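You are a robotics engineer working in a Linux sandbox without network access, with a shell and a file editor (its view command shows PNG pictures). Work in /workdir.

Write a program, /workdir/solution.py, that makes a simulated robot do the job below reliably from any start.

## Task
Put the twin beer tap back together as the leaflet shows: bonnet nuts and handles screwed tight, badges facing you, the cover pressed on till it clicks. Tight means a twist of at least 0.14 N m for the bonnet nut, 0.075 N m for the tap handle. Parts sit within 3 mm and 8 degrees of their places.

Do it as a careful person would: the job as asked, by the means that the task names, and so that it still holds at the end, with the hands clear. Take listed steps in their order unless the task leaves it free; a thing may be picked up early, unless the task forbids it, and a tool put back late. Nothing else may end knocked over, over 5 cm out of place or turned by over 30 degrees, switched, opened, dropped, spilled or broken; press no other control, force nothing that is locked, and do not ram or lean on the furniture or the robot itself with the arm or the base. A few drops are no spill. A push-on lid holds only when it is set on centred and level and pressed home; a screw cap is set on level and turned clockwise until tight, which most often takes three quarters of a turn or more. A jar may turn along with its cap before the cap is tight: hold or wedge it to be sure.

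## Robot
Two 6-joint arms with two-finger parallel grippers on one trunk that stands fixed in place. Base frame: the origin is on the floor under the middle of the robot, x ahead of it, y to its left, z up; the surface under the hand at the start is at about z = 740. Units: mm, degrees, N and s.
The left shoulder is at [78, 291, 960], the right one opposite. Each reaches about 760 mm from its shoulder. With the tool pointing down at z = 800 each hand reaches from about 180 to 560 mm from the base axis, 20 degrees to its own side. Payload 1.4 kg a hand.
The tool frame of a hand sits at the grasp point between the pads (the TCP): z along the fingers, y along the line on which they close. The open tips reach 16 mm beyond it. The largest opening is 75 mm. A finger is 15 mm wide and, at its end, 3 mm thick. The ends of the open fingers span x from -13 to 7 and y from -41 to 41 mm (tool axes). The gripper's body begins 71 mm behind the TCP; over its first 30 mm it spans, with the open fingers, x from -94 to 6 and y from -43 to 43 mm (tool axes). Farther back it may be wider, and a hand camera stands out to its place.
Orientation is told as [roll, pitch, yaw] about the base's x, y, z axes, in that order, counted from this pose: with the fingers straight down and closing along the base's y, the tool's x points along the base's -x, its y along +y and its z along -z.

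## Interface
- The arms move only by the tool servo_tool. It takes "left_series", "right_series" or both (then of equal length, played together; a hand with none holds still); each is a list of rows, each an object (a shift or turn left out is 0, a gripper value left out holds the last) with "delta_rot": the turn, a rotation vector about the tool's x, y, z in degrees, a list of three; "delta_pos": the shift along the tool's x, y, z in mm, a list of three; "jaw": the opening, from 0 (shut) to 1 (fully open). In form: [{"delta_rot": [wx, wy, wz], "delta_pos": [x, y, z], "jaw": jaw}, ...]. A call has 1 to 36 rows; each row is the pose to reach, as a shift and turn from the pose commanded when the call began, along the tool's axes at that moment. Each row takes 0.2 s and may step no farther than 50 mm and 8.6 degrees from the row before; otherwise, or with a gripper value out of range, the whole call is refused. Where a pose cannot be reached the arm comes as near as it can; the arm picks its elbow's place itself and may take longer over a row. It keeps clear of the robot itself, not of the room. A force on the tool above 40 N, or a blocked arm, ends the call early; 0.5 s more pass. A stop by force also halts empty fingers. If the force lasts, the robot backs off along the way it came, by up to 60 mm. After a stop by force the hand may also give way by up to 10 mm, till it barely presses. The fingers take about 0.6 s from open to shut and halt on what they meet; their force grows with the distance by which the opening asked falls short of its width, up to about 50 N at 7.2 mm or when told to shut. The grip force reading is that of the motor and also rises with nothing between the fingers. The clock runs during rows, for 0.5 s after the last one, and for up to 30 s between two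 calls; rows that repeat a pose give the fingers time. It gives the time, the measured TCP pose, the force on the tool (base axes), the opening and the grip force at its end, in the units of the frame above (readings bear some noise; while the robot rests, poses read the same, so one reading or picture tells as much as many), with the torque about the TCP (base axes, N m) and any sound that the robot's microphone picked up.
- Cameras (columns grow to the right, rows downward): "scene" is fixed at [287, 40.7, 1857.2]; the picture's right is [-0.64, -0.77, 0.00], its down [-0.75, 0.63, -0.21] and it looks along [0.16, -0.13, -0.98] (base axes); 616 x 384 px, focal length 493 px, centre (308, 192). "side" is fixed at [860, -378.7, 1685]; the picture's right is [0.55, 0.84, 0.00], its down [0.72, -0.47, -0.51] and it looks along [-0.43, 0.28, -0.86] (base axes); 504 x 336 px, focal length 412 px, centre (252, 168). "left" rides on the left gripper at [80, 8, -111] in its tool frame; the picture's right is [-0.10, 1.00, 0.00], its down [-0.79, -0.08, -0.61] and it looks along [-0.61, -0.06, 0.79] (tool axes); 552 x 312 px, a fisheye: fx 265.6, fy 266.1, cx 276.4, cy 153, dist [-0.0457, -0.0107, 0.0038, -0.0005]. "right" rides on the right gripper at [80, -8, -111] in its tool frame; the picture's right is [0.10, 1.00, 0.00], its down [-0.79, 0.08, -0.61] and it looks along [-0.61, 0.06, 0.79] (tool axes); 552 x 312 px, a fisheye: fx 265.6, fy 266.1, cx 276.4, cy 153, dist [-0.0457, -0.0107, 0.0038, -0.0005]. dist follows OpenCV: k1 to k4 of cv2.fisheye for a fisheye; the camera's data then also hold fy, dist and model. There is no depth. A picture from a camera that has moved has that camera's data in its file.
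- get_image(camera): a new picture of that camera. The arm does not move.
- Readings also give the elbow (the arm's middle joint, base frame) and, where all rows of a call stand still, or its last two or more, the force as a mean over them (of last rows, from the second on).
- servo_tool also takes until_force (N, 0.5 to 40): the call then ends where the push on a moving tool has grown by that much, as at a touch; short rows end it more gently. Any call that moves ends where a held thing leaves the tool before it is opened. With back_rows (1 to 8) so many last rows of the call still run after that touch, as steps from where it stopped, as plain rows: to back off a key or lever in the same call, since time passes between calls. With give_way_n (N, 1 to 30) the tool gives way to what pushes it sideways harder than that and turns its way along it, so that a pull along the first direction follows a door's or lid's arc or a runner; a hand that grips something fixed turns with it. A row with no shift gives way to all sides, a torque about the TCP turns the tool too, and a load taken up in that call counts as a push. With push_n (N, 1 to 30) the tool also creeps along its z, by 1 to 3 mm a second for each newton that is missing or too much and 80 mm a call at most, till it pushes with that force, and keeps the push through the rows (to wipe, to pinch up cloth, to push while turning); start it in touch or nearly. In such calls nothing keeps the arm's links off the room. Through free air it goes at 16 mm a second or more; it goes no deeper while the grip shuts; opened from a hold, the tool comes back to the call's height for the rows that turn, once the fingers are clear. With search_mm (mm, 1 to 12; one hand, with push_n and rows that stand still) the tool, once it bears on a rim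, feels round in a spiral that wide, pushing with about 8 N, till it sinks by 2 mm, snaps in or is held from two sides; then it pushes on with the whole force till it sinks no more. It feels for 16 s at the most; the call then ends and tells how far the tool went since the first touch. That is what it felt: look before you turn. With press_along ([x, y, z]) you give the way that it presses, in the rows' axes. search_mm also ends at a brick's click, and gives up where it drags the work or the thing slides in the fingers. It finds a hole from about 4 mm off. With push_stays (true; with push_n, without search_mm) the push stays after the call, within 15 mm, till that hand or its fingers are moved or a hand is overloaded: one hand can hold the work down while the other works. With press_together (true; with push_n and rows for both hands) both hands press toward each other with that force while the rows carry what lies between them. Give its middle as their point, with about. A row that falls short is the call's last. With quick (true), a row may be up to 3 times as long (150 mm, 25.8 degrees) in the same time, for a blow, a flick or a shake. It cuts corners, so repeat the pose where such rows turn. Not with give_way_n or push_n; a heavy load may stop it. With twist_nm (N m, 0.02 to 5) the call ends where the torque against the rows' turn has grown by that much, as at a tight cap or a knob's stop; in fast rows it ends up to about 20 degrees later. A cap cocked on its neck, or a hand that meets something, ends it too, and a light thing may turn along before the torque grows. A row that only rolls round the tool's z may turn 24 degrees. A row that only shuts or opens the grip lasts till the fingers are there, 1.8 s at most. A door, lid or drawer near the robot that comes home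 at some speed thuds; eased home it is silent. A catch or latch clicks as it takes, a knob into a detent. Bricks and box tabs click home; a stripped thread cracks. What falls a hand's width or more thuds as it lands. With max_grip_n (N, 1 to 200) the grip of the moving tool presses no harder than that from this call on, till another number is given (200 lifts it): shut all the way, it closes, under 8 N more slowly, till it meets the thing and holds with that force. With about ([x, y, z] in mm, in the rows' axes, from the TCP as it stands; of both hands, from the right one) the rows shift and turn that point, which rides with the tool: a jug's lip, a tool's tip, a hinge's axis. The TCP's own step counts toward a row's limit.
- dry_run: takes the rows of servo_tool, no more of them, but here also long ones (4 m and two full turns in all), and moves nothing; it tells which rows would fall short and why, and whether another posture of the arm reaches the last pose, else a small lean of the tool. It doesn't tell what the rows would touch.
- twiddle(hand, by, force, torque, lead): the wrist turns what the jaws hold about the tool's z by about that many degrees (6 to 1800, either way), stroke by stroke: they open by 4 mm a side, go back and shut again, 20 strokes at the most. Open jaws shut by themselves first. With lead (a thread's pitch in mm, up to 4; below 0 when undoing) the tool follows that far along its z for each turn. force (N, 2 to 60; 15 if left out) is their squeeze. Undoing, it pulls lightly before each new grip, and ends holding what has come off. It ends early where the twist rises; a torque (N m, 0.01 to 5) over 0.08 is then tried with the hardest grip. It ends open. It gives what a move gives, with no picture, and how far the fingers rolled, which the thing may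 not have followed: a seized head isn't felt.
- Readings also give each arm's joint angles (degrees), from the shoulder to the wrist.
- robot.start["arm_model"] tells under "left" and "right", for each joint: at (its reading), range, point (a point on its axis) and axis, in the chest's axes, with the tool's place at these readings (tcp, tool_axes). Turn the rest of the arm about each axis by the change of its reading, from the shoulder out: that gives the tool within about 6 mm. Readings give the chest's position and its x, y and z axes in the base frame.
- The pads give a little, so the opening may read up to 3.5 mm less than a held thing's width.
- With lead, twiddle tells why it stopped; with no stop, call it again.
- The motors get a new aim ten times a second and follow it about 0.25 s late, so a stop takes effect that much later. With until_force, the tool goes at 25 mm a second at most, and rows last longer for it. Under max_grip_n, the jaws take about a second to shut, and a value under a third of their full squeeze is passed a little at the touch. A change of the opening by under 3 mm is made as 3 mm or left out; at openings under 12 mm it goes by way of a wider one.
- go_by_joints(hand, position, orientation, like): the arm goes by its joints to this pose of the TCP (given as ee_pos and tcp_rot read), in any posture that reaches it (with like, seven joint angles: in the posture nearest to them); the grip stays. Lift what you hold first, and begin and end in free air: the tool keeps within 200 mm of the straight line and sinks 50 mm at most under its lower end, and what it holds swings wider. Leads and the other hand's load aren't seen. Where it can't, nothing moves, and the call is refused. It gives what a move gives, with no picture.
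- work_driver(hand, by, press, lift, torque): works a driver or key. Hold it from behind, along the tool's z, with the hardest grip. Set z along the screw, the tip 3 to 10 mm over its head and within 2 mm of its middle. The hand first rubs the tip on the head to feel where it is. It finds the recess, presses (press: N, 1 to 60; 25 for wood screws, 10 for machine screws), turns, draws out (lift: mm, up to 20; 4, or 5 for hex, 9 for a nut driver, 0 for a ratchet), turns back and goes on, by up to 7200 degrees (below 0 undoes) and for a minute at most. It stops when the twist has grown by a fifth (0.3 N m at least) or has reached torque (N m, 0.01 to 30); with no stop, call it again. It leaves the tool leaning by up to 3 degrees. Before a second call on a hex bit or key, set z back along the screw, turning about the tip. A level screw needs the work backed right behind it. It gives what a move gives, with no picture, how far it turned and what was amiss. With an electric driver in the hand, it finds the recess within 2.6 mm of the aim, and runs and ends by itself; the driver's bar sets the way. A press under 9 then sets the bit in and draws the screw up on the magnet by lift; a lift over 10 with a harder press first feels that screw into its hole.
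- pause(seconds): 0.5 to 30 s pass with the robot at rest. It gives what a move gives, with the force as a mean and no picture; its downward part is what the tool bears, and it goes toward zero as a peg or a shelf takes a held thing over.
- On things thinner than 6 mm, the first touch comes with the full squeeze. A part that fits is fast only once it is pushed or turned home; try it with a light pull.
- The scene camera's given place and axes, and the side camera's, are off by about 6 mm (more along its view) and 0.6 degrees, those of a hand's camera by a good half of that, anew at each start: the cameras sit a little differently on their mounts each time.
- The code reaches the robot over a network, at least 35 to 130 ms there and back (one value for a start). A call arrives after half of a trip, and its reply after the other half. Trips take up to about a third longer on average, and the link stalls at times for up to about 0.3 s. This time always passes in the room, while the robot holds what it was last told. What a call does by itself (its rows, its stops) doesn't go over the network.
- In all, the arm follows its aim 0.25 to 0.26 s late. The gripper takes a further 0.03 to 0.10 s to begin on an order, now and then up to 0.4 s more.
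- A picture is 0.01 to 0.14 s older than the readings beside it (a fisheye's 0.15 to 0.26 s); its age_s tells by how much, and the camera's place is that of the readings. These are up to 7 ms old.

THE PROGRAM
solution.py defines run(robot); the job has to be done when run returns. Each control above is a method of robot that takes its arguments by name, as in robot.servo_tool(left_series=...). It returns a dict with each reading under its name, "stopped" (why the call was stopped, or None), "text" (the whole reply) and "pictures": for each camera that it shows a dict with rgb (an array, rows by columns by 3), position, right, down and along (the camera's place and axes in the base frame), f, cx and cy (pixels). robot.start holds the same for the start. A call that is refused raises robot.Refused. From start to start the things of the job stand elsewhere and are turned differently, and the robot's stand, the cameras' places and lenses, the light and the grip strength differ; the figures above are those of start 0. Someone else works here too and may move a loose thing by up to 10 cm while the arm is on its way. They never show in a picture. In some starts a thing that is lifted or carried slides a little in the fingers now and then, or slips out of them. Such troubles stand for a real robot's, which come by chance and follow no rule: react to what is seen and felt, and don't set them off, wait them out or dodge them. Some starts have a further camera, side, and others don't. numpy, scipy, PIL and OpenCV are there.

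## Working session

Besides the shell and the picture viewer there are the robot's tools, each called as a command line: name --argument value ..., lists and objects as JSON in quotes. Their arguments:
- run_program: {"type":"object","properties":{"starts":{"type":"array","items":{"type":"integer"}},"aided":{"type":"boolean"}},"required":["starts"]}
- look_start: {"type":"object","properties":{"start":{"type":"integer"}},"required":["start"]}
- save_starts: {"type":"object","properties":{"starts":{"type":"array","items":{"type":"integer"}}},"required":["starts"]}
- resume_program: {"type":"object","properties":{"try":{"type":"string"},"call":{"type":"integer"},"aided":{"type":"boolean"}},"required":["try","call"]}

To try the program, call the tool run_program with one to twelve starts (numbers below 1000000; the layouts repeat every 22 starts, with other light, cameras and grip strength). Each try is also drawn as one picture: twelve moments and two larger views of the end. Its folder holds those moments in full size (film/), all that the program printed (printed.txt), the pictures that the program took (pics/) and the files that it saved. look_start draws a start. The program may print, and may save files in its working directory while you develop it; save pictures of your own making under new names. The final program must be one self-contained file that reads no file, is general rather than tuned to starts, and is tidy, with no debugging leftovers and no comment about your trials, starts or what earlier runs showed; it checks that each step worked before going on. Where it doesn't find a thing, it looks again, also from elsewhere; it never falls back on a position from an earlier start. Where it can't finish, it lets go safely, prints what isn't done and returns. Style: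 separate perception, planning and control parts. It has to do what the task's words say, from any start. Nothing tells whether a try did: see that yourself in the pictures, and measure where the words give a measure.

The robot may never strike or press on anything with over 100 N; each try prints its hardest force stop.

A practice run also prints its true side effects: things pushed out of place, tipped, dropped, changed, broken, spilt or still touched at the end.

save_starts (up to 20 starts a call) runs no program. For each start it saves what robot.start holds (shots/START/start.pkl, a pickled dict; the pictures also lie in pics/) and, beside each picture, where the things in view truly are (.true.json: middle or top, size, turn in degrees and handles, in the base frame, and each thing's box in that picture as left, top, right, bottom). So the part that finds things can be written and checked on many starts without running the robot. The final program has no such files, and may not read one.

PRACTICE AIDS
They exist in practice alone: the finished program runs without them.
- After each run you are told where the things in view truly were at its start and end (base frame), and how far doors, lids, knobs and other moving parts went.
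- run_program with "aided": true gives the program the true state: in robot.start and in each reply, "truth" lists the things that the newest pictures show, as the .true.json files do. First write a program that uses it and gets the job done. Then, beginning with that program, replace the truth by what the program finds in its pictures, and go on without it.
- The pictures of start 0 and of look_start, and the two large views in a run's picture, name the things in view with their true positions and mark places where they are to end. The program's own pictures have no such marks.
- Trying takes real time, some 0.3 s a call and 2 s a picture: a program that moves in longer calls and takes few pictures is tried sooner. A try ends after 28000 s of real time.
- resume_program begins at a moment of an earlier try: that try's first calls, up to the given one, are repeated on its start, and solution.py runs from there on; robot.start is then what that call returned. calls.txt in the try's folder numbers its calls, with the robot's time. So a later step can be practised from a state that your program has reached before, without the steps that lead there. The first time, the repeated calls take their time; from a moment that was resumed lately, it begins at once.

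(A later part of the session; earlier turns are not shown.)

```bash
cd /workdir && cat src/c_fit.py src/d_survey.py
```

```text
# ----------------------------------------------------------------------------
# Perception: pictures, and fitting the edges of a model to them
# ----------------------------------------------------------------------------

ANY = (-9.0, 9.0)
COLOURS = {"mat": ((-0.2, 0.11), (-0.15, 0.15), ANY), "wood": ((0.36, 0.66), (-0.42, -0.08), ANY),
           "brass": ((0.3, 0.7), (-1.0, -0.3), ANY), "grey": ((0.12, 0.4), (-0.12, 0.3), ANY),
           "paper": ((0.12, 0.4), (-0.15, 0.25), (0.25, 9.0)), "red": ((0.7, 9.0), (-0.3, 0.4), ANY),
           "black": ((0.09, 0.4), (-0.1, 0.35), (-9.0, 0.0)), "white": ((0.1, 0.38), (-0.1, 0.3), (0.1, 9.0)),
           "yellow": ((0.3, 0.75), (-9.0, -0.55), ANY), "blue": ((-9.0, 0.15), (0.3, 9.0), ANY)}


def look_up(image, uv):
    """Values of an image at pixel positions of any shape; zero outside it."""
    flat = np.ascontiguousarray(uv, np.float32).reshape(-1, 2)
    rows = np.resize(flat, (-(-len(flat) // 256) or 1, 256, 2)) if len(flat) else np.zeros((1, 256, 2), np.float32)
    found = cv2.remap(image, rows, None, cv2.INTER_LINEAR, borderMode=cv2.BORDER_CONSTANT)
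    return found.reshape((-1,) + image.shape[2:])[:len(flat)].reshape(uv.shape[:-1] + image.shape[2:])


class Picture:
    """A picture with its lens and the best known pose of its camera."""

    def __init__(self, name, data):
        self.rgb = np.asarray(data["rgb"])[..., :3]
        self.data = {k: v for k, v in data.items() if k != "rgb"}  # DBG
        self.focal = np.array([data["f"], data.get("fy", data["f"])], float)
        self.middle = np.array([data["cx"], data["cy"]], float)
        self.dist = list(data["dist"]) if data.get("model") == "fisheye" else None
        left, _, right = np.linalg.svd(np.array([data["right"], data["down"], data["along"]], float).T)
        self.camera = Pose(data["position"], left @ right)
        self.given, self.name = self.camera, name
        self.joints = self.tool = self.width = None
        self.colours = {}
        self.free = np.zeros(self.rgb.shape[:2], np.float32)
        self.free[2:-2, 2:-2] = 1
        if self.dist:
            v, u = np.mgrid[:self.rgb.shape[0], :self.rgb.shape[1]]
            self.free[np.hypot(u - self.middle[0], v - self.middle[1]) > self.focal[0]] = 0
        self.inside = self.free.copy()
        self.smooth = cv2.GaussianBlur(self.rgb.astype(np.float32), (0, 0), 0.7)
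        red, green, blue = cv2.split(self.smooth)
        light = (red + green + blue) / 3
        level = cv2.GaussianBlur(light, (0, 0), 4)[..., None] + 20
        layers = np.dstack([0.7 * light, 1.6 * (red - green), 1.2 * (blue - green)])
        self.slope_u = cv2.Sobel(layers, cv2.CV_32F, 1, 0) / (8 * level)
        self.slope_v = cv2.Sobel(layers, cv2.CV_32F, 0, 1) / (8 * level)

    @cached_property
    def tones(self):
        """Redness, blueness and lightness of each pixel, in logarithms, measured against the green mat."""
        logs = np.log(self.smooth + 8)
        tones = np.dstack([logs[..., 0] - logs[..., 1], logs[..., 2] - logs[..., 1], logs.mean(2)])
        samples = tones[::3, ::3].reshape(-1, 3)
        green = samples[(samples[:, 0] < -0.07) & (samples[:, 1] < -0.06) & (samples[:, 2] > 3.3)]
        return tones - (np.median(green, 0) if len(green) > 200 else np.float32([-0.19, -0.19, 4.3]))

    def colour(self, name):
        """How much each pixel looks like this material, from 0 to 1."""
        if name not in self.colours:
            likeness = 1.0
            for tone, (low, high), soft in zip(cv2.split(self.tones), COLOURS[name], (0.08, 0.08, 0.2)):
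                likeness = likeness * np.clip(np.minimum(tone - low, high - tone) / soft + 0.5, 0, 1)
            self.colours[name] = likeness
        return self.colours[name]

    def _bend(self, t):
        k, t2 = self.dist, t * t
        return 1 + t2 * (k[0] + t2 * (k[1] + t2 * (k[2] + t2 * k[3])))

    def lens(self, points):
        """Pixels of points given in the camera's frame."""
        if self.dist:
            off = np.hypot(points[..., 0], points[..., 1]) + 1e-9
            t = np.minimum(np.arctan2(off, points[..., 2]), 1.6)
            scale = t * self._bend(t) / off
        else:
            scale = 1 / np.maximum(points[..., 2], 1.0)
        return self.middle + self.focal * points[..., :2] * scale[..., None]

    def pixels(self, points):
        return self.lens(self.camera.inv(points))

    def rays(self, uv):
        flat = (np.asarray(uv, float) - self.middle) / self.focal
        depth = np.ones(flat.shape[:-1])
        if self.dist:
            t = off = np.minimum(np.linalg.norm(flat, axis=-1), 1.3) + 1e-9
            for _ in range(8):
                t = off / self._bend(t)
            depth = off / np.tan(t)
        return unit(np.concatenate([flat, depth[..., None]], -1)) @ self.camera.R.T

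    def at_height(self, uv, z):
        rays = self.rays(uv)
        return self.camera.p + rays * ((z - self.camera.p[2]) / np.minimum(rays[..., 2], -0.02))[..., None]

    def scale_at(self, point):
        """Pixels per millimetre at a point."""
        return self.focal[0] / norm(point - self.camera.p)

    def cover(self, points, margin, mask=None):
        """Marks the outline round these points as hidden."""
        mask, seen = self.free if mask is None else mask, self.camera.inv(points)
        seen = seen[seen[:, 2] > 0]
        if len(seen):
            hull = cv2.convexHull(np.clip(self.lens(seen), -2000, 3000).round().astype(np.int32))
            cv2.fillConvexPoly(mask, hull, 0)
            cv2.polylines(mask, [hull], True, 0, 2 * margin + 1)

    def cover_balls(self, balls):
        for ball, uv in zip(balls, self.pixels(balls[:, :3])):
            if (ball[:3] - self.camera.p) @ self.camera.axis > ball[3] and np.abs(uv).max() < 3000:
                cv2.circle(self.free, tuple(uv.round().astype(int)), round((ball[3] + 18) * self.scale_at(ball[:3])), 0, -1)

    @cached_property
    def directed_edges(self):
        strengths = []
        for nu, nv, _ in circle(16)[:8].astype(np.float32):
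            across, along = self.slope_u * nu + self.slope_v * nv, self.slope_v * nu - self.slope_u * nv
            strength = np.sqrt(np.einsum("ijk,ijk->ij", across, across)) - np.sqrt(np.einsum("ijk,ijk->ij", along, along))
            strengths.append(np.clip(strength, 0, 0.06))
        return strengths

    @lru_cache(maxsize=16)
    def edge_maps(self, blur):
        """For each of eight directions, how much more edge there is near each pixel than farther round it."""
        return np.array([(cv2.GaussianBlur(strength, (0, 0), blur) - cv2.blur(strength, (25, 25))) * self.free
                         for strength in self.directed_edges])

    def edge_strength(self, uv, normals):
        """How clearly the picture has an edge at these pixels that runs across these normals."""
        du, dv = look_up(self.slope_u, uv), look_up(self.slope_v, uv)
        nu, nv = normals[..., :1].astype(np.float32), normals[..., 1:].astype(np.float32)
        across, along = du * nu + dv * nv, dv * nu - du * nv
        return np.maximum(np.sqrt((across * across).sum(-1)) - 0.7 * np.sqrt((along * along).sum(-1)), 0)


class Outline:
    """Edge points of one thing in one picture, linearised about the thing's pose in the camera's frame."""

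    def __init__(self, picture, points, tangents, pose, weight=1.0, masked=True):
        self.picture, self.pose = picture, pose
        seen = pose(points)
        uv = picture.lens(seen)
        keep = look_up(picture.free if masked else picture.inside, uv) > 0.9
        seen, self.uv = seen[keep], uv[keep]
        slope = np.stack([picture.lens(seen + 0.01 * axis) - self.uv for axis in np.eye(3)], -1) / 0.01
        along = np.einsum("nij,nj->ni", slope, tangents[keep] @ pose.R.T)
        self.normals = unit(along[:, ::-1] * [1, -1])
        self.jacobian = np.concatenate([slope, np.radians(np.cross((seen - pose.p)[:, None], slope))], 2)
        self.weight = np.minimum(np.linalg.norm(along, axis=1) / 1.2, 1.0) * weight

    def profiles(self, reach, step):
        offsets = np.arange(-reach, reach + 1e-6, step)
        uv = self.uv[:, None] + offsets[None, :, None] * self.normals[:, None]
        return offsets, self.picture.edge_strength(uv, self.normals[:, None])

    def edges_near(self, reach):
        """Offsets along the normals, and how likely an edge lies at each (zero except at peaks)."""
        offsets, strength = self.profiles(reach, 0.5)
        before, here, after = strength[:, :-2], strength[:, 1:-1], strength[:, 2:]
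        peak = (here > before) & (here >= after)
        fine = 0.25 * (after - before) / np.maximum(2 * here - before - after, 1e-6)
        return offsets[1:-1] + np.where(peak, fine, 0), np.where(peak, here ** 2 / (here ** 2 + 0.04 ** 2), 0)


def twist_between(a, b):
    spin = b.R @ a.R.T
    return np.r_[b.p - a.p, np.degrees([spin[2, 1] - spin[1, 2], spin[0, 2] - spin[2, 0], spin[1, 0] - spin[0, 1]]) / 2]


def linearised(poses_of, outlines_of, x):
    """The outlines at state x, and how the pixels of each move as x changes."""
    poses = poses_of(x)
    outlines = outlines_of(x, poses)
    nudged = [poses_of(x + 1e-3 * axis) for axis in np.eye(len(x))]
    return outlines, [o.jacobian @ np.array([twist_between(poses[i], n[i]) for n in nudged]).T * 1e3
                      for i, o in enumerate(outlines)]


def edge_doubt(poses_of, outlines_of, mean, covariance):
    """By how many pixels the edges may be off; None if too few are in view."""
    J = np.concatenate(linearised(poses_of, outlines_of, mean)[1]).reshape(-1, len(mean))
    return float(np.sqrt(((J @ covariance) * J).sum(1).mean())) if len(J) > 40 else None


def search_edges(poses_of, outlines_of, mean, covariance, effort=1.0):
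    """A state near which model edges lie on picture edges, found by random tries that narrow down."""
    random, root = np.random.default_rng(0), np.linalg.cholesky(covariance)
    x, best = np.array(mean, float), np.zeros((1, len(mean)))
    for blur, shrink, count in ((3.5, 1.1, 6000), (2.5, 0.4, 3000), (1.8, 0.2, 2000), (1.2, 0.08, 2000)):
        outlines, slopes = linearised(poses_of, outlines_of, x)
        count = round(count * effort)
        tries = best[random.integers(len(best), size=count)] + shrink * random.standard_normal((count, len(x)))
        steps, scores = (mean - x + tries @ root.T).astype(np.float32), -0.004 * (tries ** 2).sum(1)
        thin = slice(None, None, sum(len(o.uv) for o in outlines) // 700 + 1)
        for o, J in zip(outlines, slopes):
            if len(o.uv):
                direction = np.round(np.arctan2(o.normals[thin, 1], o.normals[thin, 0]) * 8 / np.pi).astype(int) % 8
                u, v = (np.clip(steps @ J[thin, k].T.astype(np.float32) + np.float32(o.uv[thin, k] + 0.5), 0,
                                o.picture.free.shape[1 - k] - 1).astype(np.int32) for k in (0, 1))
                scores += o.picture.edge_maps(blur)[direction, v, u] @ o.weight[thin]
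        best = tries[np.argsort(-scores)[:8]]
        x = mean + root @ best[0]
    return x


def fit_edges(poses_of, outlines_of, mean, information, spreads, start=None):
    """Finds the state at which model edges lie on picture edges, under a Gaussian prior.

    poses_of(x) gives each thing's pose in its camera's frame and outlines_of(x, poses) their Outlines.
    The spreads (pixels) narrow from round to round.
    Returns the state, its information matrix and, for each outline, (its weight on edges, its whole weight).
    """
    x = np.array(mean if start is None else start, float)
    posterior, support = information, []
    for spread in spreads:
        outlines, slopes = linearised(poses_of, outlines_of, x)
        J = np.concatenate([np.einsum("ni,nij->nj", o.normals, slope) for o, slope in zip(outlines, slopes)])
        weight = np.concatenate([o.weight for o in outlines])
        if len(J) < 8:
            return x, information, [(0.0, 0.0)] * len(outlines)
        offsets, likely = (np.concatenate(part) for part in zip(*(o.edges_near(2.5 * spread + 1) for o in outlines)))
        step = np.zeros(len(x))
        for _ in range(6):
            share = likely * np.exp(-0.5 * ((offsets - (J @ step)[:, None]) / spread) ** 2)
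            total = share.sum(1)
            found = total / (total + 0.15)
            pull = found * weight / spread ** 2 / 3
            posterior = information + J.T @ (J * pull[:, None])
            target = (share * offsets).sum(1) / (total + 1e-9)
            step = np.linalg.solve(posterior, J.T @ (pull * target) + information @ (mean - x))
        x = x + step
        ends = np.cumsum([len(o.uv) for o in outlines])[:-1]
        support = [(float(a @ b), float(b.sum())) for a, b in zip(np.split(found, ends), np.split(weight, ends))]
    return x, posterior, support


def information_of(*deviations):
    return np.diag(1.0 / np.concatenate([np.atleast_1d(d) for d in deviations]).astype(float) ** 2)


def nudged_pose(pose, x):
    """The pose shifted by x[:3] and turned about its own origin by x[3:6]."""
    return Pose(pose.p + x[:3], rotation(x[3:6]) @ pose.R)


# ----------------------------------------------------------------------------
# Perception: the fixed things, and how far the arms' readings are off
# ----------------------------------------------------------------------------

def grid(xs, ys, z):
    return [(x, y, z) for x in xs for y in ys]


TAP_LOOK = [("brass", 1.0, grid((-8, 0, 8), (-8, 0, 8), BOSS_TOP)),
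            ("grey", 1.0, grid((-12, 12), (-95, -70, -40, 40, 70, 95), 78) + grid((-45,), (-100, -35, 0, 35, 100), 6)),
            ("grey", 1.0, grid((-35, -55, -76, -95, -115), (-TAP_Y, TAP_Y), 72)),
            ("grey", -1.0, grid((-100, -130), (-120, -20, 20, 120), 30) + grid((-30, 30), (-140, 140), 30))]
BOARD_LOOK = [("wood", 2.0, grid((-65, -30, 10, 65), (-105, -50, 0, 50, 105), BOARD_TOP)),
              ("wood", -1.0, grid((-87, 87), (-100, -35, 35, 100), 5) + grid((-60, 0, 60), (-127, 127), 5)),
              ("mat", 1.0, grid((-87, 87), (-100, -35, 35, 100), 5) + grid((-60, 0, 60), (-127, 127), 5))]
LEAFLET_LOOK = [("paper", 2.0, [(x, y, 1.37 * x) for x in (8, 50, 110, 180) for y in (-198, -100, 0, 100, 198)]),
                ("mat", 1.0, grid((-14,), (-190, -100, 0, 100, 190), 0)),
                ("paper", -1.0, [(x, y, 1.37 * x) for x in (10, 60, 120) for y in (-226, 226)])]


def place_on_table(pictures, look, yaws, allowed=lambda places: True):
    """The (x, y, yaw) at which a pattern of colours best matches the pictures, and the match from -1 to 1."""
    layers = [[(2 * cv2.GaussianBlur(picture.colour(colour), (0, 0), 1.0) - 1) * picture.free
               for colour, _, _ in look] for picture in pictures]

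    def match(tries):
        c, s = np.cos(np.radians(tries[:, 2:])), np.sin(np.radians(tries[:, 2:]))
        total = 0.0
        for k, (_, weight, points) in enumerate(look):
            x, y, z = np.array(points, float).T
            world = np.stack([tries[:, :1] + c * x - s * y, tries[:, 1:2] + s * x + c * y, 0 * c + z + TABLE], -1)
< truncated lines 282-316 >
...])
    return nudged_pose(given, x), share_of(support)


def share_of(support):
    return sum(found for found, _ in support) / (sum(whole for _, whole in support) + 1e-6)


def shrunk(seen, size, middle):
    """The pose, in a camera's frame, at which a model looks like a thing that is `size` times as large."""
    return seen.shifted(seen(middle) * (1 / size - 1))


def slots(sizes):
    ends = np.cumsum(list(sizes.values()))
    return {name: np.arange(end - size, end) for (name, size), end in zip(sizes.items(), ends)}


class Survey:
    """One estimate, improved by every picture, of where things are and how the arms' readings err.

    An arm's errors are six lasting joint offsets, six that fade as the joint moves, a shift of the fingers,
    a shift and tilt of its base, and the sag of its wrist. A lever in the tap may tilt about its ball.
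    One part at a time is followed, lying or in a hand.
    """

    ARM = [1.2, 1.2, 1.2, 1.8, 1.8, 2.5, 0.2, 0.15, 0.15, 0.25, 0.25, 0.25, 2, 1, 2, 8, 5, 3, 0.5, 0.8, 0.5]
    CAMERA, THING = [6, 6, 9, 0.6, 0.6, 0.6], [25, 25, 4]
    DEVIATIONS = {"left": ARM, "right": ARM, "scene": CAMERA, "side": CAMERA,
                  "tap": THING, "left board": THING, "right board": THING, "part": [5] * 6, "part size": [0.015],
                  "left lever": [1, 1], "right lever": [1, 1]}
    SLOTS = slots({name: len(deviations) for name, deviations in DEVIATIONS.items()})
    FADING, SAG, SLIDE = 12.0, 0.7, [4, 0.3, 4, 1, 8, 1]

    def __init__(self):
        self.covariance = np.diag(np.concatenate(list(self.DEVIATIONS.values())) ** 2)
        self.x = np.zeros(len(self.covariance))
        self.shapes = {"tap": TAP, "left board": BOARDS["left"], "right board": BOARDS["right"]}
        self.mounts, self.joints, self.known, self.furniture = {}, {}, [], {}
        self.leaflet, self.part_pose, self.holder = None, Pose(), None

    def state(self, name, x=None):
        return (self.x if x is None else x)[self.SLOTS[name]]

    def pose(self, name, x=None):
        state = self.state(name, x)
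        if name == "part":
            return self.frame(self.holder, x) @ nudged_pose(self.part_pose, state)
        if name.endswith("lever"):
            seat = seat_of(LEVER, name.split()[0])
            return self.pose("tap", x) @ seat.turned(ry(state[0]) @ rx(state[1]), seat(BALL))
        return on_table(*state)

    def frame(self, hand, x=None):
        return self.tool(hand, self.joints[hand], x) if hand else Pose()

    @property
    def held(self):
        """The pose of the followed part in the tool that holds it."""
        return nudged_pose(self.part_pose, self.state("part"))

    def _fade(self, side, shares, deviations):
        kept, play = np.ones(len(self.x)), self.SLOTS[side][6:12]
        kept[play] = shares
        self.x *= kept
        self.covariance *= np.outer(kept, kept)
        self.covariance[play, play] += np.square(deviations) * (1 - kept[play] ** 2)

    def moved(self, side, joints):
        """Lets the passing part of the joint offsets fade with the way that each joint has gone."""
        self._fade(side, np.exp(-np.abs(joints - self.joints.get(side, joints)) / self.FADING), self.ARM[6:12])
        self.joints[side] = joints

    def strained(self, side, scale):
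        """Allows for the arm's having bent under a load, or having sprung back if the scale is 1."""
        self._fade(side, 0.0, scale * np.array(self.ARM[6:12]))

    def _offsets(self, joints, error):
        offsets = error[:6] + error[6:12]
        offsets[3] += (self.SAG + error[20]) * math.sin(math.radians(joints[1:4].sum()))
        return offsets

    @staticmethod
    def _base(side, error):
        return Pose(error[15:18]).turned(rx(error[18]) @ ry(error[19]), shoulder(side))

    def tool(self, side, joints, x=None):
        """The true pose of a tool whose joints read like this."""
        error = self.state(side, x)
        return self._base(side, error) @ forward(joints + self._offsets(joints, error), side) @ Pose(error[12:15])

    def joints_for(self, side, pose):
        """What the joints read when the tool truly has this pose; None if the arm is too short."""
        error = self.state(side)
        joints = inverse(self._base(side, error).inv @ pose @ Pose(-error[12:15]), side)
        return None if joints is None else joints - self._offsets(joints - self._offsets(joints, error), error)

    def camera(self, picture, x=None):
        if picture.name in SIDES:
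            return self.tool(picture.name, picture.joints, x) @ self.mounts[picture.name]
        return nudged_pose(picture.given, self.state(picture.name, x))

    def place(self, picture):
        picture.camera = self.camera(picture)
        if picture.name in SIDES:
            picture.tool = picture.camera @ self.mounts[picture.name].inv

    def solids(self):
        found = [solid for name in self.known for solid in self.shapes[name].at(self.pose(name))]
        return found + [solid for solids in self.furniture.values() for solid in solids]

    def ground(self, points):
        """The height of the table, a board or the tap's plate under these points."""
        heights = np.full(points.shape[:-1], TABLE)
        for name in (name for name in self.known if not name.endswith("lever")):
            corners, local = self.shapes[name].hulls[0], self.pose(name).inv(points)
            over = ((local > corners[0]) & (local < corners[-1]))[..., :2].all(-1)
            heights[over] = TABLE + corners[-1, 2]
        return heights

    def find_walls(self, pictures):
        """Takes whatever lies beyond the mat's left and right edges for walls."""
        tap, reaches = self.pose("tap"), np.arange(300.0, 1100, 10)
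        for s in (1, -1):
            points = tap(np.array(grid(np.arange(-330.0, 200, 25), s * reaches, 0)).reshape(-1, len(reaches), 3))
            seen = green = 0
            for picture in pictures:
                uv = picture.pixels(points)
                seen = seen + look_up(picture.free, uv).sum(0)
                green = green + look_up(picture.free * picture.colour("mat"), uv).sum(0)
            bare = (seen > 4) & (green < 0.3 * seen)
            edges = reaches[:-3][bare[:-3] & bare[1:-2] & bare[3:]]
            dbg("wall", s, edges[:1])  # DBG
            if len(edges):
                wall = Box((-900, s * (edges[0] - 20), 0), (900, s * (edges[0] + 500), 2000), None)
                self.furniture["wall %d" % s] = moved_solids(wall.solids, tap)

    def find_tap(self, pictures):
        """Looks for the tap and the leaflet by their colours; tells whether the tap was found."""
        tap, match = place_on_table(pictures, TAP_LOOK, np.arange(-90, 91, 10))
        dbg("tap", tap, match)  # DBG
        if match > 0.4:
            self.reset("tap", tap, [15, 15, 3])
        return match > 0.4

    def find_others(self, pictures):
        """Looks for the boards, the leaflet and the walls."""
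        tap, yaw = self.pose("tap"), self.state("tap")[2]
        self.known = ["tap"]
        for side in SIDES:
            board, match = place_on_table(pictures, BOARD_LOOK, yaw + np.arange(-50, 51, 10),
                                          lambda places: tap.inv(places)[:, 1] * sign_of(side) > 100)
            dbg(side, "board", board, match)  # DBG
            if match > 0.4:
                self.reset(side + " board", board, [6, 6, 2.5])
        leaflet, match = place_on_table(pictures, LEAFLET_LOOK, yaw + np.arange(-30, 31, 10),
                                        lambda places: np.abs(tap.inv(places)[:, :2] - [280, 0]).max(1) < 220)
        dbg("leaflet", leaflet, match)  # DBG
        if match > 0.3:
            self.leaflet = on_table(*leaflet)(LEAFLET)
            self.furniture["leaflet"] = [hull_planes(self.leaflet)]
        self.find_walls(pictures)

    def reset(self, name, state, deviations):
        slot = self.SLOTS[name]
        self.x[slot], self.covariance[slot], self.covariance[:, slot] = state, 0, 0
        self.loosen(name, deviations)
        if name not in self.known + ["part", "part size"]:
            self.known.append(name)

    def loosen(self, name, deviations):
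        """Allows for a thing having moved by about this much."""
        self.covariance[self.SLOTS[name], self.SLOTS[name]] += np.square(deviations)

    def follow(self, shape, pose, deviations):
        """Begins to follow a part that lies at about this pose."""
        self.shapes["part"], self.part_pose, self.holder = shape, pose, None
        self.reset("part", 0, deviations)
        self.reset("part size", 0, self.DEVIATIONS["part size"])

    def mount(self, kind, side):
        """Makes a part one with the tap."""
        seat, lever = seat_of(kind, side), side + " lever"
        if kind is LEVER:
            self.shapes[lever] = kind.shape
            self.reset(lever, 0, [5, 1])
        elif kind is HANDLE:
            self.shapes[lever] = Shape(*LEVER.shape.pieces, Fixed(kind.shape, seat_of(LEVER, side).inv @ seat))
        else:
            self.shapes["tap"] = Shape(*self.shapes["tap"].pieces, Fixed(kind.shape, seat))

    def _slopes(self, measure):
        base = measure(self.x)
        return base, np.array([measure(self.x + 1e-3 * axis) - base for axis in np.eye(len(self.x))]).T * 1e3

    def hand_over(self, hand):
        """From now on the followed part rides with this hand, or stays where it is if that is None."""
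        def relative(x):
            return self.frame(hand, x).inv @ self.pose("part", x)

        pose, change = relative(self.x), np.eye(len(self.x))
        change[self.SLOTS["part"]] = self._slopes(lambda x: twist_between(pose, relative(x)))[1]
        self.covariance = change @ self.covariance @ change.T
        self.part_pose, self.holder, self.x[self.SLOTS["part"]] = pose, hand, 0

    def observe(self, measure, deviations):
        """Takes in that measure(state) is zero, within these deviations."""
        miss, slopes = self._slopes(lambda x: np.atleast_1d(measure(x)))
        spread = slopes @ self.covariance @ slopes.T + np.diag(np.atleast_1d(deviations) ** 2.0)
        gain = np.linalg.solve(spread, slopes @ self.covariance).T
        self.x, self.covariance = self.x - gain @ miss, self.covariance - gain @ spread @ gain.T

    def _problem(self, pictures, names, others=()):
        """The states that bear on these things in these pictures, and the functions that fit_edges needs."""
        owners = {picture.name for picture in pictures} | set(names) | ({self.holder, "part size"} if "part" in names else set())
        active = np.concatenate([slot for name, slot in self.SLOTS.items() if name in owners])
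        fixed = self.solids() + list(others)
        part = self.shapes["part"].at(self.pose("part")) if "part" in names or self.holder else []
        hand = moved_solids(hand_solids(pictures[0].width), self.frame(self.holder)) if self.holder else []
        blockers = {name: Solids(fixed + (hand if name == "part" else part)) for name in names}

        def poses_of(values):
            x = self.x.copy()
            x[active] = values
            things = [self.pose(name, x) for name in names]
            sizes = [1 + self.state("part size", x)[0] * (name == "part") for name in names]
            return [shrunk(self.camera(picture, x).inv @ thing, size, self.shapes[name].middle)
                    for picture in pictures for name, thing, size in zip(names, things, sizes)]

        def outlines_of(_, poses):
            found = []
            for (picture, name), seen in zip(itertools.product(pictures, names), poses):
                points, tangents = self.shapes[name].edges(seen, np.zeros(3))
                keep = ~blockers[name].hide(self.pose(name)(points), self.pose(name)(seen.inv.p), 1.0)
                found.append(Outline(picture, points[keep], tangents[keep], seen, masked=not (name == "part" and hand)))
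            return found

        return active, (poses_of, outlines_of, self.x[active]), self.covariance[np.ix_(active, active)]

    def _update(self, active, values, information):
        before = self.covariance[np.ix_(active, active)]
        gain = np.linalg.solve(before, self.covariance[active]).T
        self.x = self.x + gain @ (values - self.x[active])
        self.covariance = self.covariance - gain @ (before - np.linalg.inv(information)) @ gain.T
        self.covariance = (self.covariance + self.covariance.T) / 2

    def align(self, pictures):
        """Brings the estimate near the truth by matching the tap in several pictures at once; gives the fit."""
        active, problem, covariance = self._problem(pictures, ["tap"])
        prior = np.linalg.inv(covariance)
        values, information, support = fit_edges(*problem, prior, (3.0, 2.0, 1.5, 1.2), search_edges(*problem, covariance))
        dbg("align", [p.name for p in pictures], np.round(support).tolist(), share_of(support))  # DBG
        if share_of(support) > 0.5:
            self._update(active, values, 0.98 * prior + 0.02 * information)
        return share_of(support)

    def _fit(self, picture, names, others):
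        """The states that bear on the picture, their best values and information, and each thing's fit."""
        active, problem, covariance = self._problem([picture], names, others)
        doubt = edge_doubt(*problem, covariance)
        if doubt is None:
            return None, {}
        start = search_edges(*problem, covariance) if doubt > 3 else None
        values, information, support = fit_edges(*problem, np.linalg.inv(covariance), (3, 2, 1.4, 1, 0.8), start)
        dbg("improve", picture.name, "doubt %.1f" % doubt, list(names), np.round(support).tolist())  # DBG
        return (active, values, information), {name: found / whole for name, (found, whole) in zip(names, support) if whole > 0}

    def improve(self, picture, names=("tap",), others=()):
        """Fits these things to a picture, in which the solids `others` may hide them; gives each one's fit."""
        if picture.name in SIDES:
            self.moved(picture.name, picture.joints)
        estimate, fits = self._fit(picture, names, others)
        good = [name for name in names if fits.get(name, 1) >= 0.4]
        if len(good) < len(names):
            return {**fits, **(self.improve(picture, good, others) if good else {})}
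        if estimate:
            self._update(*estimate)
            self.place(picture)
        return fits

    def allow_for_slide(self, picture):
        """Loosens the held part's pose if it fits a picture clearly better elsewhere between the fingers."""
        kept, firm = self.covariance.copy(), self._fit(picture, ["part"], ())[1].get("part", 0.0)
        self.loosen("part", self.SLIDE)
        loose = self._fit(picture, ["part"], ())[1].get("part", 0.0)
        dbg("slide?", firm, loose)  # DBG
        if loose < firm + 0.05:
            self.covariance = kept
```

```bash
cd /workdir && cat src/e_parts.py
```

```text
# ----------------------------------------------------------------------------
# Perception: the loose parts
# ----------------------------------------------------------------------------

class Part:
    """A part, where it is, and how well it matched the pictures there."""

    def __init__(self, kind, pose, match=1.0):
        self.kind, self.pose, self.match, self.still = kind, pose, match, True

    @property
    def middle(self):
        return self.pose((0, 0, self.kind.height / 2))

    @property
    def tilt(self):
        return angle(self.pose.axis, UP)

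    def flipped(self):
        return Part(self.kind, self.pose @ Pose((0, 0, self.kind.height), rx(180)), self.match)

    def solids(self):
        return self.kind.shape.at(self.pose)

    def hulls(self):
        return [self.pose(hull) for hull in self.kind.shape.hulls]


class Sight:
    """A picture as evidence for parts: +1 where it has their colour, -1 where not, 0 where it cannot tell."""

    def __init__(self, picture, survey, hulls):
        self.picture, self.maps = picture, {}
        self.plain, self.off_plate = picture.free.copy(), np.ones_like(picture.free)
        plate, *tap = (survey.pose(name)(hull) for name in survey.known if not name.endswith("board")
                       for hull in survey.shapes[name].hulls)
        for hull in tap + list(hulls) + [survey.leaflet] * (survey.leaflet is not None):
            picture.cover(hull, 1, self.plain)
        picture.cover(plate, 1, self.off_plate)

    def evidence(self, colour):
        """The evidence, and beside it its weight."""
        if colour not in self.maps:
            likeness = self.picture.colour(colour)
            weight = self.plain * self.off_plate if colour == "grey" else self.plain
            if colour == "red":
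                weight = np.maximum(weight, (likeness > 0.5) * self.picture.free)
            self.maps[colour] = np.dstack([(2 * likeness - 1) * weight, weight]).astype(np.float32)
        return self.maps[colour]

    def worth(self, point, colour):
        """How much the picture can tell of a part at this point."""
        weight = look_up(self.evidence(colour), self.picture.pixels(point + 12 * circle(8)))[:, 1].mean()
        return weight * min(self.picture.scale_at(point), 1.5)


def frames_along(axes):
    across = unit(np.cross(np.where(np.abs(axes[:, 2:]) < 0.99, UP, EY), axes))
    return np.stack([across, np.cross(axes, across), axes], -1)


def match_poses(kind, sights, middles, axes):
    """How much more, from -1 to 1, the pictures show a part's colour within each pose's outline than round it."""
    frames = frames_along(axes).transpose(0, 2, 1).astype(np.float32)
    points, normals = middles[:, None].astype(np.float32) + kind.points @ frames, kind.normals @ frames
    sums = np.zeros((2, len(middles), 2))
    for sight in sights:
        picture, evidence = sight.picture, sight.evidence(kind.colour)
        view = unit(picture.camera.p - middles)
        facing = np.einsum("nmi,ni->nm", normals, view.astype(np.float32))
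        skyward = 2 * facing * normals[..., 2] > view[:, 2:] + 0.1
        shares = np.maximum(facing, 0) * kind.areas * np.where(kind.looks == MIRROR, np.where(skyward, 1, -0.5), kind.looks)
        shares /= np.maximum(shares, 0).sum(1, keepdims=True) + 1e-6
        seen = look_up(evidence, picture.pixels(points))
        sideways = unit(np.cross(axes, view) + 1e-6)
        ways = circle(12)[:, :2] @ np.stack([sideways, np.cross(view, sideways)], 1)
        along = np.einsum("nki,ni->nk", ways, axes)[..., None]
        ends = np.where(np.abs(along) < 1e-3, 0, np.sign(along)) * axes[:, None] * kind.height / 2
        rim = unit(ways - along * axes[:, None]) * kind.radius + ways * (2 + 1.5 / picture.scale_at(middles[0]))
        halo = look_up(evidence, picture.pixels(middles[:, None] + ends + rim))
        worth = min(picture.scale_at(middles[0]), 1.5)
        sums[0] += worth * np.einsum("nm,nmi->ni", np.maximum(shares, 0), seen)
        sums[1] += worth * (np.einsum("nm,nmi->ni", np.maximum(-shares, 0), seen) + halo.mean(1))
    inside, outside = sums[..., 0] / (sums[..., 1] + 0.1)
    return (inside - outside) / 2


def rest_poses(kind, survey, tries):
    """The middles and axes of a part set down as in each (x, y, tilt, bearing)."""
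    tilt, bearing = np.radians(tries[:, 2:4]).T
    axes = np.stack([np.sin(tilt) * np.cos(bearing), np.sin(tilt) * np.sin(bearing), np.cos(tilt)], 1)
    outline = np.concatenate([circle(8) * kind.radius_at(z) + UP * (z - kind.height / 2)
                              for z in np.linspace(0, kind.height, 2 + int(kind.height // 25))])
    points = tries[:, None, :3] * [1, 1, 0] + outline @ frames_along(axes).transpose(0, 2, 1)
    return np.column_stack([tries[:, :2], (survey.ground(points) - points[..., 2]).max(1)]), axes


def resting_tilts(kind):
    """The tilts at which a part lies still by itself, and the range in which it may lean on something."""
    if kind is HANDLE:
        return [87.0], (70, 104)
    if kind is COVER:
        return [0.0], (8, 35)
    return [0.0, 90.0], (10, 75 if kind.height < 20 else 110)


def guess_poses(kind, sights, survey, near, spread, count=500):
    """For each way of resting, the part near a point that best matches the pictures; the best one first."""
    sights = sorted(sights, key=lambda sight: -sight.worth(near, kind.colour))[:4]
    random, found = np.random.default_rng(0), []
    still, leaning_range = resting_tilts(kind)
    for low, high in [(tilt, tilt) for tilt in still] + [leaning_range]:
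        size = count if high else count // 3
        tries = np.column_stack([near[:2] + random.normal(0, spread, (size, 2)), random.uniform(low, high, size),
                                 random.uniform(0, 360, size)])
        for scale in (1.0, 0.5, 0.25, None):
            middles, axes = rest_poses(kind, survey, tries)
            scores = match_poses(kind, sights, middles, axes)
            order = np.argsort(-scores)
            if scale is None or scores[order[0]] < 0.2:
                break
            best = tries[order[:10]]
            turned = best + [0, 0, 0, 180]
            steps = random.normal(0, scale, (size // 30 * 10, 4)) * [0.4 * spread, 0.4 * spread, 10, 15]
            tries = np.concatenate([best, turned, best.repeat(size // 30, 0) + steps])
            tries[:, 2] = np.clip(tries[:, 2], low, high)
        frame = frames_along(axes[order[:1]])[0]
        pose = Pose(middles[order[0]] - frame[:, 2] * kind.height / 2, frame)
        found.append(Part(kind, pose, scores[order[0]] - (0.05 if low < high else 0.0)))
    return sorted(found, key=lambda part: -part.match)


def colour_spots(sights, survey, colour, height, limit):
    """Points at this height over the ground where the pictures agree on a colour, with mat or wood round them."""
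    xs, ys = np.arange(110.0, 900, 4), np.arange(-780.0, 780, 4)
    points = np.array(grid(xs, ys, 0)).reshape(len(xs), len(ys), 3)
    points[..., 2] = survey.ground(points) + height
    total = backing = weights = 0
    for sight in sights:
        picture = sight.picture
        uv = picture.pixels(points)
        worth = np.minimum(picture.focal[0] / np.linalg.norm(points - picture.camera.p, axis=2), 1.0)
        seen = look_up(sight.evidence(colour), uv)
        total, weights = total + worth * seen[..., 0], weights + worth * seen[..., 1]
        backing = backing + worth * seen[..., 1] * look_up(picture.colour("mat") + picture.colour("wood"), uv)
    agreed = cv2.GaussianBlur(total / (weights + 0.2), (0, 0), 1.0)
    on_table_top = cv2.blur(backing, (21, 21)) > 0.3 * cv2.blur(weights, (21, 21))
    on_table_top &= Solids(survey.solids() + STAND).distance(points.reshape(-1, 3)).reshape(agreed.shape) > 0
    scores = np.where(on_table_top & (agreed > 0), agreed - 0.5 * cv2.blur(agreed, (15, 15)), 0)
    spots = []
    while len(spots) < limit and scores.max() > 0.1:
        i, j = np.unravel_index(np.argmax(scores), scores.shape)
        spots.append(points[i, j])
        scores[max(i - 5, 0):i + 6, max(j - 5, 0):j + 6] = 0
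    return spots


def overlap(a, b):
    """Whether two guesses claim the same place."""
    return min(Solids(a.solids()).distance([b.middle])[0], Solids(b.solids()).distance([a.middle])[0]) < 4


def find_parts(sights, survey, kinds, limit=10):
    """Likely places of parts of these kinds. One that overlaps a better guess is trusted less."""
    guesses = []
    for kind in kinds:
        for spot in colour_spots(sights, survey, kind.colour, 28 if kind is NUT else 8, limit):
            guesses.append(guess_poses(kind, sights, survey, spot, kind.spread, 300)[0])
    parts = []
    for guess in sorted(guesses, key=lambda part: -part.match - 0.001 * (part.kind.height + part.kind.radius)):
        rivals = [part.kind for part in parts if overlap(guess, part)]
        if guess.match > 0.3 and guess.kind not in rivals:
            guess.match -= 0.1 * bool(rivals)
            parts.append(guess)
    return parts


def fit_part(part, sights, survey):
    """The part moved so that its edges lie on those in the pictures, with a match that also counts the edges."""
    kind, pictures, blockers = part.kind, [sight.picture for sight in sights], Solids(survey.solids())
    middle, lift = Pose(part.middle, part.pose.R), Pose((0, 0, -kind.height / 2))
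    still = min(abs(part.tilt - tilt) for tilt in resting_tilts(kind)[0] + [180]) < 0.1

    def pose_at(x):
        return middle.shifted(x[:3]) @ Pose(R=rotation([x[3], x[4], 0])) @ lift

    def poses_of(x):
        return [(picture.camera @ Pose(R=rotation([*x[5 + 2 * k:7 + 2 * k], 0]))).inv @ pose_at(x)
                for k, picture in enumerate(pictures)]

    def outlines_of(x, poses):
        found = []
        for picture, seen in zip(pictures, poses):
            points, tangents = kind.shape.edges(seen, np.zeros(3))
            keep = ~blockers.hide(pose_at(x)(points), picture.camera.p, 1.0)
            found.append(Outline(picture, points[keep], tangents[keep], seen))
        return found

    turns = [12, 12] if not still else [1, 1] if abs(part.pose.axis[2]) > 0.9 else [1.5, 12]
    prior = information_of([4, 4, 0.4 if still else 3], turns, [0.3, 0.3] * len(pictures))
    problem = poses_of, outlines_of, np.zeros(len(prior))
    x, _, support = fit_edges(*problem, prior, (2.5, 2, 1.4, 1, 0.8), search_edges(*problem, np.linalg.inv(prior), 0.2))
    fitted = Part(kind, pose_at(x))
    colour = match_poses(kind, sights, fitted.middle[None], fitted.pose.axis[None])[0]
    fitted.match, fitted.still = (colour + share_of(support)) / 2 - (0.0 if still else 0.03), still
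    fitted.detail = (round(float(colour), 2), round(share_of(support), 2))  # DBG
    return fitted


def measure_part(kind, near, sights, survey):
    """The part of this kind near a point that fits close pictures best."""
    guesses = guess_poses(kind, sights, survey, near, kind.spread)
    if kind in (NUT, FRICTION_RING):
        guesses += [guess.flipped() for guess in guesses if guess.tilt > 45 or kind is FRICTION_RING]
    if kind is NUT:
        guesses.append(min(guesses, key=lambda guess: guess.tilt).flipped())
    fits = [fit_part(guess, sights, survey) for guess in guesses if guess.match > 0.2]
    dbg("measure", kind.name, [(round(f.tilt), round(heading(f.pose.axis)), *f.detail) for f in fits])  # DBG
    return max(fits, key=lambda part: part.match, default=guesses[0])
```

```bash
cd /workdir && awk '/STEP handle/,0' runs/047_start9/log.txt | grep -E "^[A-Z]|^direct|^to table|^from above|^gripped|^inspect" | cut -c1-190 | head -90
```

```text
STEP handle left
inspect handle [611.98, -40.82, 755.74] 88.22 0.36
inspect handle [332.47, 357.77, 755.7] 94.75 0.8
direct 1.53 ('left', 39.1718537410517, 70.0000000000417)
T 94 handle - fit 0.76 off [-145.1, 265.5, -119.8] tilt 95 F [-2, -1, 3] true -144.0 t95 e-t [1, 3, 0] ('l', [-2, 2]) ('r', [-1, 0])
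T 95 handle - fit 0.73 off [-145.2, 265.9, -119.0] tilt 95 F [-2, -1, 1] true -144.0 t95 e-t [1, 3, 1] ('l', [-2, 2]) ('r', [-1, 0])
gripped 16.4 16
T 96 handle H fit 0.68 off [-143.4, 266.3, -73.5] tilt 98 F [0, 1, -2] true -101.0 t95 e-t [1, 2, 1] ('l', [-2, 2]) ('r', [-1, 0])
T 97 handle H fit 0.60 off [-3.9, 6.3, 24.5] tilt 2 F [-1, 1, 2] true 23.0 t2 e-t [0, 3, 1] ('l', [-2, 2]) ('r', [-1, 0])
TRY edge handle 2.5
T 98 handle H fit 0.59 off [-2.1, -5.2, 13.3] tilt 9 F [2, -2, -1] true 11.0 t4 e-t [0, 4, 1] ('l', [-2, 2]) ('r', [-1, 0])
T 99 handle H fit 0.60 off [-0.9, -1.9, 16.4] tilt 9 F [2, -2, -2] true 15.0 t4 e-t [-1, 4, 0] ('l', [-2, 2]) ('r', [-1, 0])
T 100 handle H fit 0.58 off [-0.7, -1.1, 12.1] tilt 0 F [-3, 1, 5] true 11.0 t5 e-t [0, 4, 0] ('l', [-2, 2]) ('r', [-1, 0])
T 101 handle H fit 0.59 off [0.6, -1.3, 12.2] tilt 1 F [1, -1, 0] true 11.0 t6 e-t [-1, 4, -1] ('l', [-2, 2]) ('r', [-1, 0])
TRY edge handle 3.5
T 102 handle H fit 0.58 off [1.8, -2.3, 17.7] tilt 8 F [1, 0, -4] true 17.0 t2 e-t [0, 4, 0] ('l', [-2, 2]) ('r', [-1, 0])
T 103 handle H fit 0.59 off [-1.7, -2.0, 11.9] tilt 0 F [0, -1, 4] true 11.0 t5 e-t [-1, 4, 0] ('l', [-2, 2]) ('r', [-1, 0])
T 104 handle H fit 0.60 off [-0.2, -3.0, 12.1] tilt 1 F [-2, 1, 1] true 11.0 t7 e-t [0, 3, -1] ('l', [-2, 2]) ('r', [-1, 0])
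TRY edge handle 1.5
T 105 handle H fit 0.60 off [-0.0, -2.7, 17.9] tilt 8 F [0, 0, -4] true 17.0 t2 e-t [-1, 5, 0] ('l', [-2, 2]) ('r', [-1, 0])
T 106 handle H fit 0.61 off [-1.2, -1.6, 11.9] tilt 0 F [0, 0, 4] true 11.0 t5 e-t [-1, 3, 0] ('l', [-2, 2]) ('r', [-1, 0])
T 107 handle H fit 0.60 off [1.0, -2.2, 12.0] tilt 1 F [1, 0, 2] true 11.0 t6 e-t [-1, 4, -1] ('l', [-2, 2]) ('r', [-1, 0])
TRY edge handle 4.5
T 108 handle H fit 0.57 off [2.9, -3.0, 16.9] tilt 8 F [0, 0, -2] true 16.0 t2 e-t [-1, 4, -1] ('l', [-2, 2]) ('r', [-1, 0])
T 109 handle H fit 0.61 off [-1.4, -0.8, 11.7] tilt 0 F [-2, 1, 3] true 11.0 t5 e-t [-1, 4, 0] ('l', [-2, 2]) ('r', [-1, 0])
T 110 handle H fit 0.62 off [0.6, -2.6, 11.8] tilt 1 F [-2, 1, 2] true 11.0 t7 e-t [0, 4, -1] ('l', [-2, 2]) ('r', [-1, 0])
TRY edge handle 2.5
T 111 handle H fit 0.58 off [0.4, -2.1, 18.4] tilt 8 F [0, 0, -3] true 17.0 t3 e-t [0, 4, 0] ('l', [-3, 2]) ('r', [-1, 0])
T 112 handle H fit 0.63 off [-1.4, -1.1, 11.7] tilt 0 F [-2, 0, 4] true 11.0 t5 e-t [-1, 4, 0] ('l', [-3, 2]) ('r', [-1, 0])
T 113 handle H fit 0.61 off [1.1, -1.7, 11.9] tilt 1 F [0, -1, -1] true 11.0 t7 e-t [-1, 4, -1] ('l', [-3, 2]) ('r', [-1, 0])
TRY edge handle 0.5
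T 114 handle H fit 0.59 off [-1.0, -0.7, 18.3] tilt 8 F [0, 0, -3] true 17.0 t2 e-t [-1, 4, 0] ('l', [-3, 2]) ('r', [-1, 0])
T 115 handle H fit 0.60 off [-2.0, -2.0, 11.7] tilt 1 F [0, 0, 4] true 11.0 t6 e-t [-1, 4, 0] ('l', [-3, 2]) ('r', [-1, 0])
T 116 handle H fit 0.61 off [1.2, -1.2, 11.7] tilt 1 F [0, 1, 0] true 11.0 t7 e-t [-1, 4, -1] ('l', [-3, 2]) ('r', [-1, 0])
TROUBLE handle left the handle does not go into its place
inspect handle [298.44, -48.81, 750.78] 88.36 0.73
direct 0.67 ('left', 8.362523434106384, 80.00000000002021)
T 117 handle - fit 0.72 off [-236.3, -76.5, -129.4] tilt 89 F [4, -4, 0] true -146.0 t87 e-t [2, 2, 0] ('l', [-3, 2]) ('r', [-1, 0])
T 118 handle - fit 0.68 off [-236.3, -76.4, -129.2] tilt 89 F [-1, 2, 2] true -146.0 t87 e-t [2, 2, 0] ('l', [-3, 2]) ('r', [-1, 0])
gripped 16.1 16
T 119 handle H fit 0.73 off [-237.6, -76.1, -83.5] tilt 71 F [1, -1, -3] true -104.0 t88 e-t [2, 5, 17] ('l', [-3, 2]) ('r', [-1, 0])
T 120 handle H fit 0.66 off [-5.0, 2.2, 28.9] tilt 2 F [0, -1, 1] true 22.0 t18 e-t [-14, 10, 4] ('l', [-3, 2]) ('r', [-1, 0])
TRY edge handle 2.5
T 121 handle H fit 0.56 off [-7.2, 1.4, 15.8] tilt 18 F [0, 1, 1] true 7.0 t25 e-t [-14, 9, 4] ('l', [-3, 3]) ('r', [-1, 0])
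T 122 handle H fit 0.61 off [0.8, -2.7, 17.2] tilt 9 F [2, -2, 0] true 13.0 t15 e-t [-14, 10, 2] ('l', [-3, 3]) ('r', [-1, 0])
T 123 handle H fit 0.60 off [-2.7, -1.4, 5.6] tilt 6 F [1, -1, 2] true 6.0 t7 e-t [-9, 7, -2] ('l', [-3, 3]) ('r', [-1, 0])
TRY lower handle 4.2 1
T 124 handle H fit 0.59 off [0.2, 1.4, 5.0] tilt 0 F [-1, 1, 0] true 7.0 t1 e-t [-8, 6, -3] ('l', [-3, 3]) ('r', [-1, 0])
T 125 handle - fit 0.21 off [0.2, 1.5, 5.0] tilt 0 F [4, -1, -1] true -148.0 t87 e-t [-151, 64, 177] ('l', [3, 2]) ('r', [-1, 0])
from above 1.86 left 90 35.0
T 126 handle - fit 0.35 off [0.2, 1.5, 5.0] tilt 0 F [6, -4, 2] true -148.0 t87 e-t [-151, 64, 177] ('l', [3, 2]) ('r', [-1, 0])
T 127 handle - fit 0.26 off [0.2, 1.5, 5.0] tilt 0 F [6, -5, 2] true -148.0 t87 e-t [-151, 64, 177] ('l', [3, 2]) ('r', [-1, 0])
TROUBLE handle left the handle is not on its place
inspect handle [605.45, 24.57, 755.63] 87.05 0.49
inspect handle [659.16, 15.19, 756.27] 93.21 0.5
inspect handle [371.99, -218.47, 750.19] 89.05 0.8
direct 0.56 ('right', 9.047174172544294, 80.00000000002021)
T 128 handle - fit 0.69 off [-176.9, -295.2, -129.5] tilt 89 F [-2, -1, 0] true -143.0 t87 e-t [3, 3, -1] ('l', [2, 2]) ('r', [-1, 0])
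T 129 handle - fit 0.65 off [-176.9, -295.2, -129.5] tilt 89 F [0, 0, 2] true -143.0 t87 e-t [3, 3, -1] ('l', [2, 2]) ('r', [-1, 0])
gripped 16.4 16
T 130 handle H fit 0.71 off [-176.7, -295.9, -88.9] tilt 76 F [0, 0, -2] true -102.0 t88 e-t [3, 3, 10] ('l', [2, 2]) ('r', [-1, 0])
T 131 handle H fit 0.61 off [-0.6, -2.4, 23.5] tilt 1 F [0, 1, 2] true 18.0 t13 e-t [-6, -2, 3] ('l', [2, 2]) ('r', [-1, 0])
TRY edge handle 2.5
T 132 handle H fit 0.63 off [1.0, 1.4, 17.1] tilt 8 F [-2, -1, -1] true 11.0 t20 e-t [-5, -2, 5] ('l', [2, 2]) ('r', [-1, 0])
T 133 handle H fit 0.62 off [3.4, -1.2, 16.0] tilt 8 F [-6, -4, 0] true 11.0 t20 e-t [-5, -2, 4] ('l', [3, 2]) ('r', [-1, 0])
T 134 handle H fit 0.61 off [4.3, 1.1, 12.9] tilt 1 F [2, 2, 4] true 8.0 t11 e-t [-5, -2, 3] ('l', [3, 2]) ('r', [-1, 0])
T 135 handle H fit 0.61 off [4.3, 2.2, 13.0] tilt 2 F [2, 1, 2] true 9.0 t10 e-t [-6, -2, 3] ('l', [3, 2]) ('r', [-1, 0])
TRY edge handle 3.5
T 136 handle H fit 0.64 off [2.9, -0.1, 17.0] tilt 8 F [-4, -3, -1] true 11.0 t20 e-t [-5, -2, 5] ('l', [3, 2]) ('r', [-1, 0])
T 137 handle H fit 0.60 off [4.9, 0.5, 12.9] tilt 1 F [-2, -1, 3] true 8.0 t11 e-t [-6, -2, 3] ('l', [3, 3]) ('r', [-1, 0])
T 138 handle H fit 0.60 off [5.6, 1.9, 13.0] tilt 2 F [-2, -2, 2] true 9.0 t10 e-t [-5, -2, 3] ('l', [3, 2]) ('r', [-1, 0])
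TRY edge handle 1.5
T 139 handle H fit 0.63 off [3.0, -0.6, 18.4] tilt 8 F [-4, -3, 0] true 12.0 t20 e-t [-5, -2, 4] ('l', [3, 2]) ('r', [-1, 0])
T 140 handle H fit 0.60 off [5.4, 1.0, 13.2] tilt 2 F [-4, -4, 4] true 9.0 t11 e-t [-6, -2, 2] ('l', [3, 2]) ('r', [-1, 0])
T 141 handle H fit 0.62 off [5.9, 2.9, 13.2] tilt 2 F [-2, -1, 3] true 9.0 t10 e-t [-6, -2, 2] ('l', [3, 2]) ('r', [-1, 0])
TRY edge handle 4.5
T 142 handle H fit 0.64 off [5.4, 1.0, 17.6] tilt 8 F [-3, -4, 0] true 11.0 t20 e-t [-6, -2, 4] ('l', [3, 2]) ('r', [-1, 0])
T 143 handle H fit 0.58 off [6.6, -0.1, 12.8] tilt 2 F [4, 3, 3] true 8.0 t11 e-t [-6, -2, 3] ('l', [3, 2]) ('r', [-1, 0])
T 144 handle H fit 0.60 off [4.8, 2.2, 13.1] tilt 2 F [-1, -1, 4] true 9.0 t10 e-t [-5, -2, 2] ('l', [3, 2]) ('r', [-1, 0])
TRY edge handle 2.5
T 145 handle H fit 0.62 off [3.6, -0.9, 16.6] tilt 8 F [-4, -3, 1] true 10.0 t20 e-t [-6, -2, 4] ('l', [3, 3]) ('r', [-1, 0])
T 146 handle H fit 0.61 off [5.8, 0.7, 12.8] tilt 1 F [2, 2, 4] true 8.0 t11 e-t [-6, -2, 3] ('l', [3, 2]) ('r', [-1, 0])
T 147 handle H fit 0.62 off [5.8, 2.2, 12.9] tilt 2 F [-2, -2, 2] true 9.0 t10 e-t [-6, -2, 3] ('l', [3, 2]) ('r', [-1, 0])
TRY edge handle 0.5
T 148 handle H fit 0.62 off [2.5, -1.4, 17.7] tilt 8 F [-3, -1, -2] true 11.0 t20 e-t [-6, -1, 5] ('l', [3, 3]) ('r', [-1, 0])
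T 149 handle H fit 0.62 off [5.5, 0.8, 13.0] tilt 2 F [0, 1, 4] true 8.0 t11 e-t [-6, -2, 3] ('l', [3, 3]) ('r', [-1, 0])
T 150 handle H fit 0.62 off [5.6, 2.7, 12.9] tilt 2 F [1, 1, 3] true 9.0 t10 e-t [-6, -2, 3] ('l', [3, 3]) ('r', [-1, 0])
TROUBLE handle left the handle does not go into its place
inspect handle [607.14, 8.04, 761.97] 77.55 0.63
direct inf None
```

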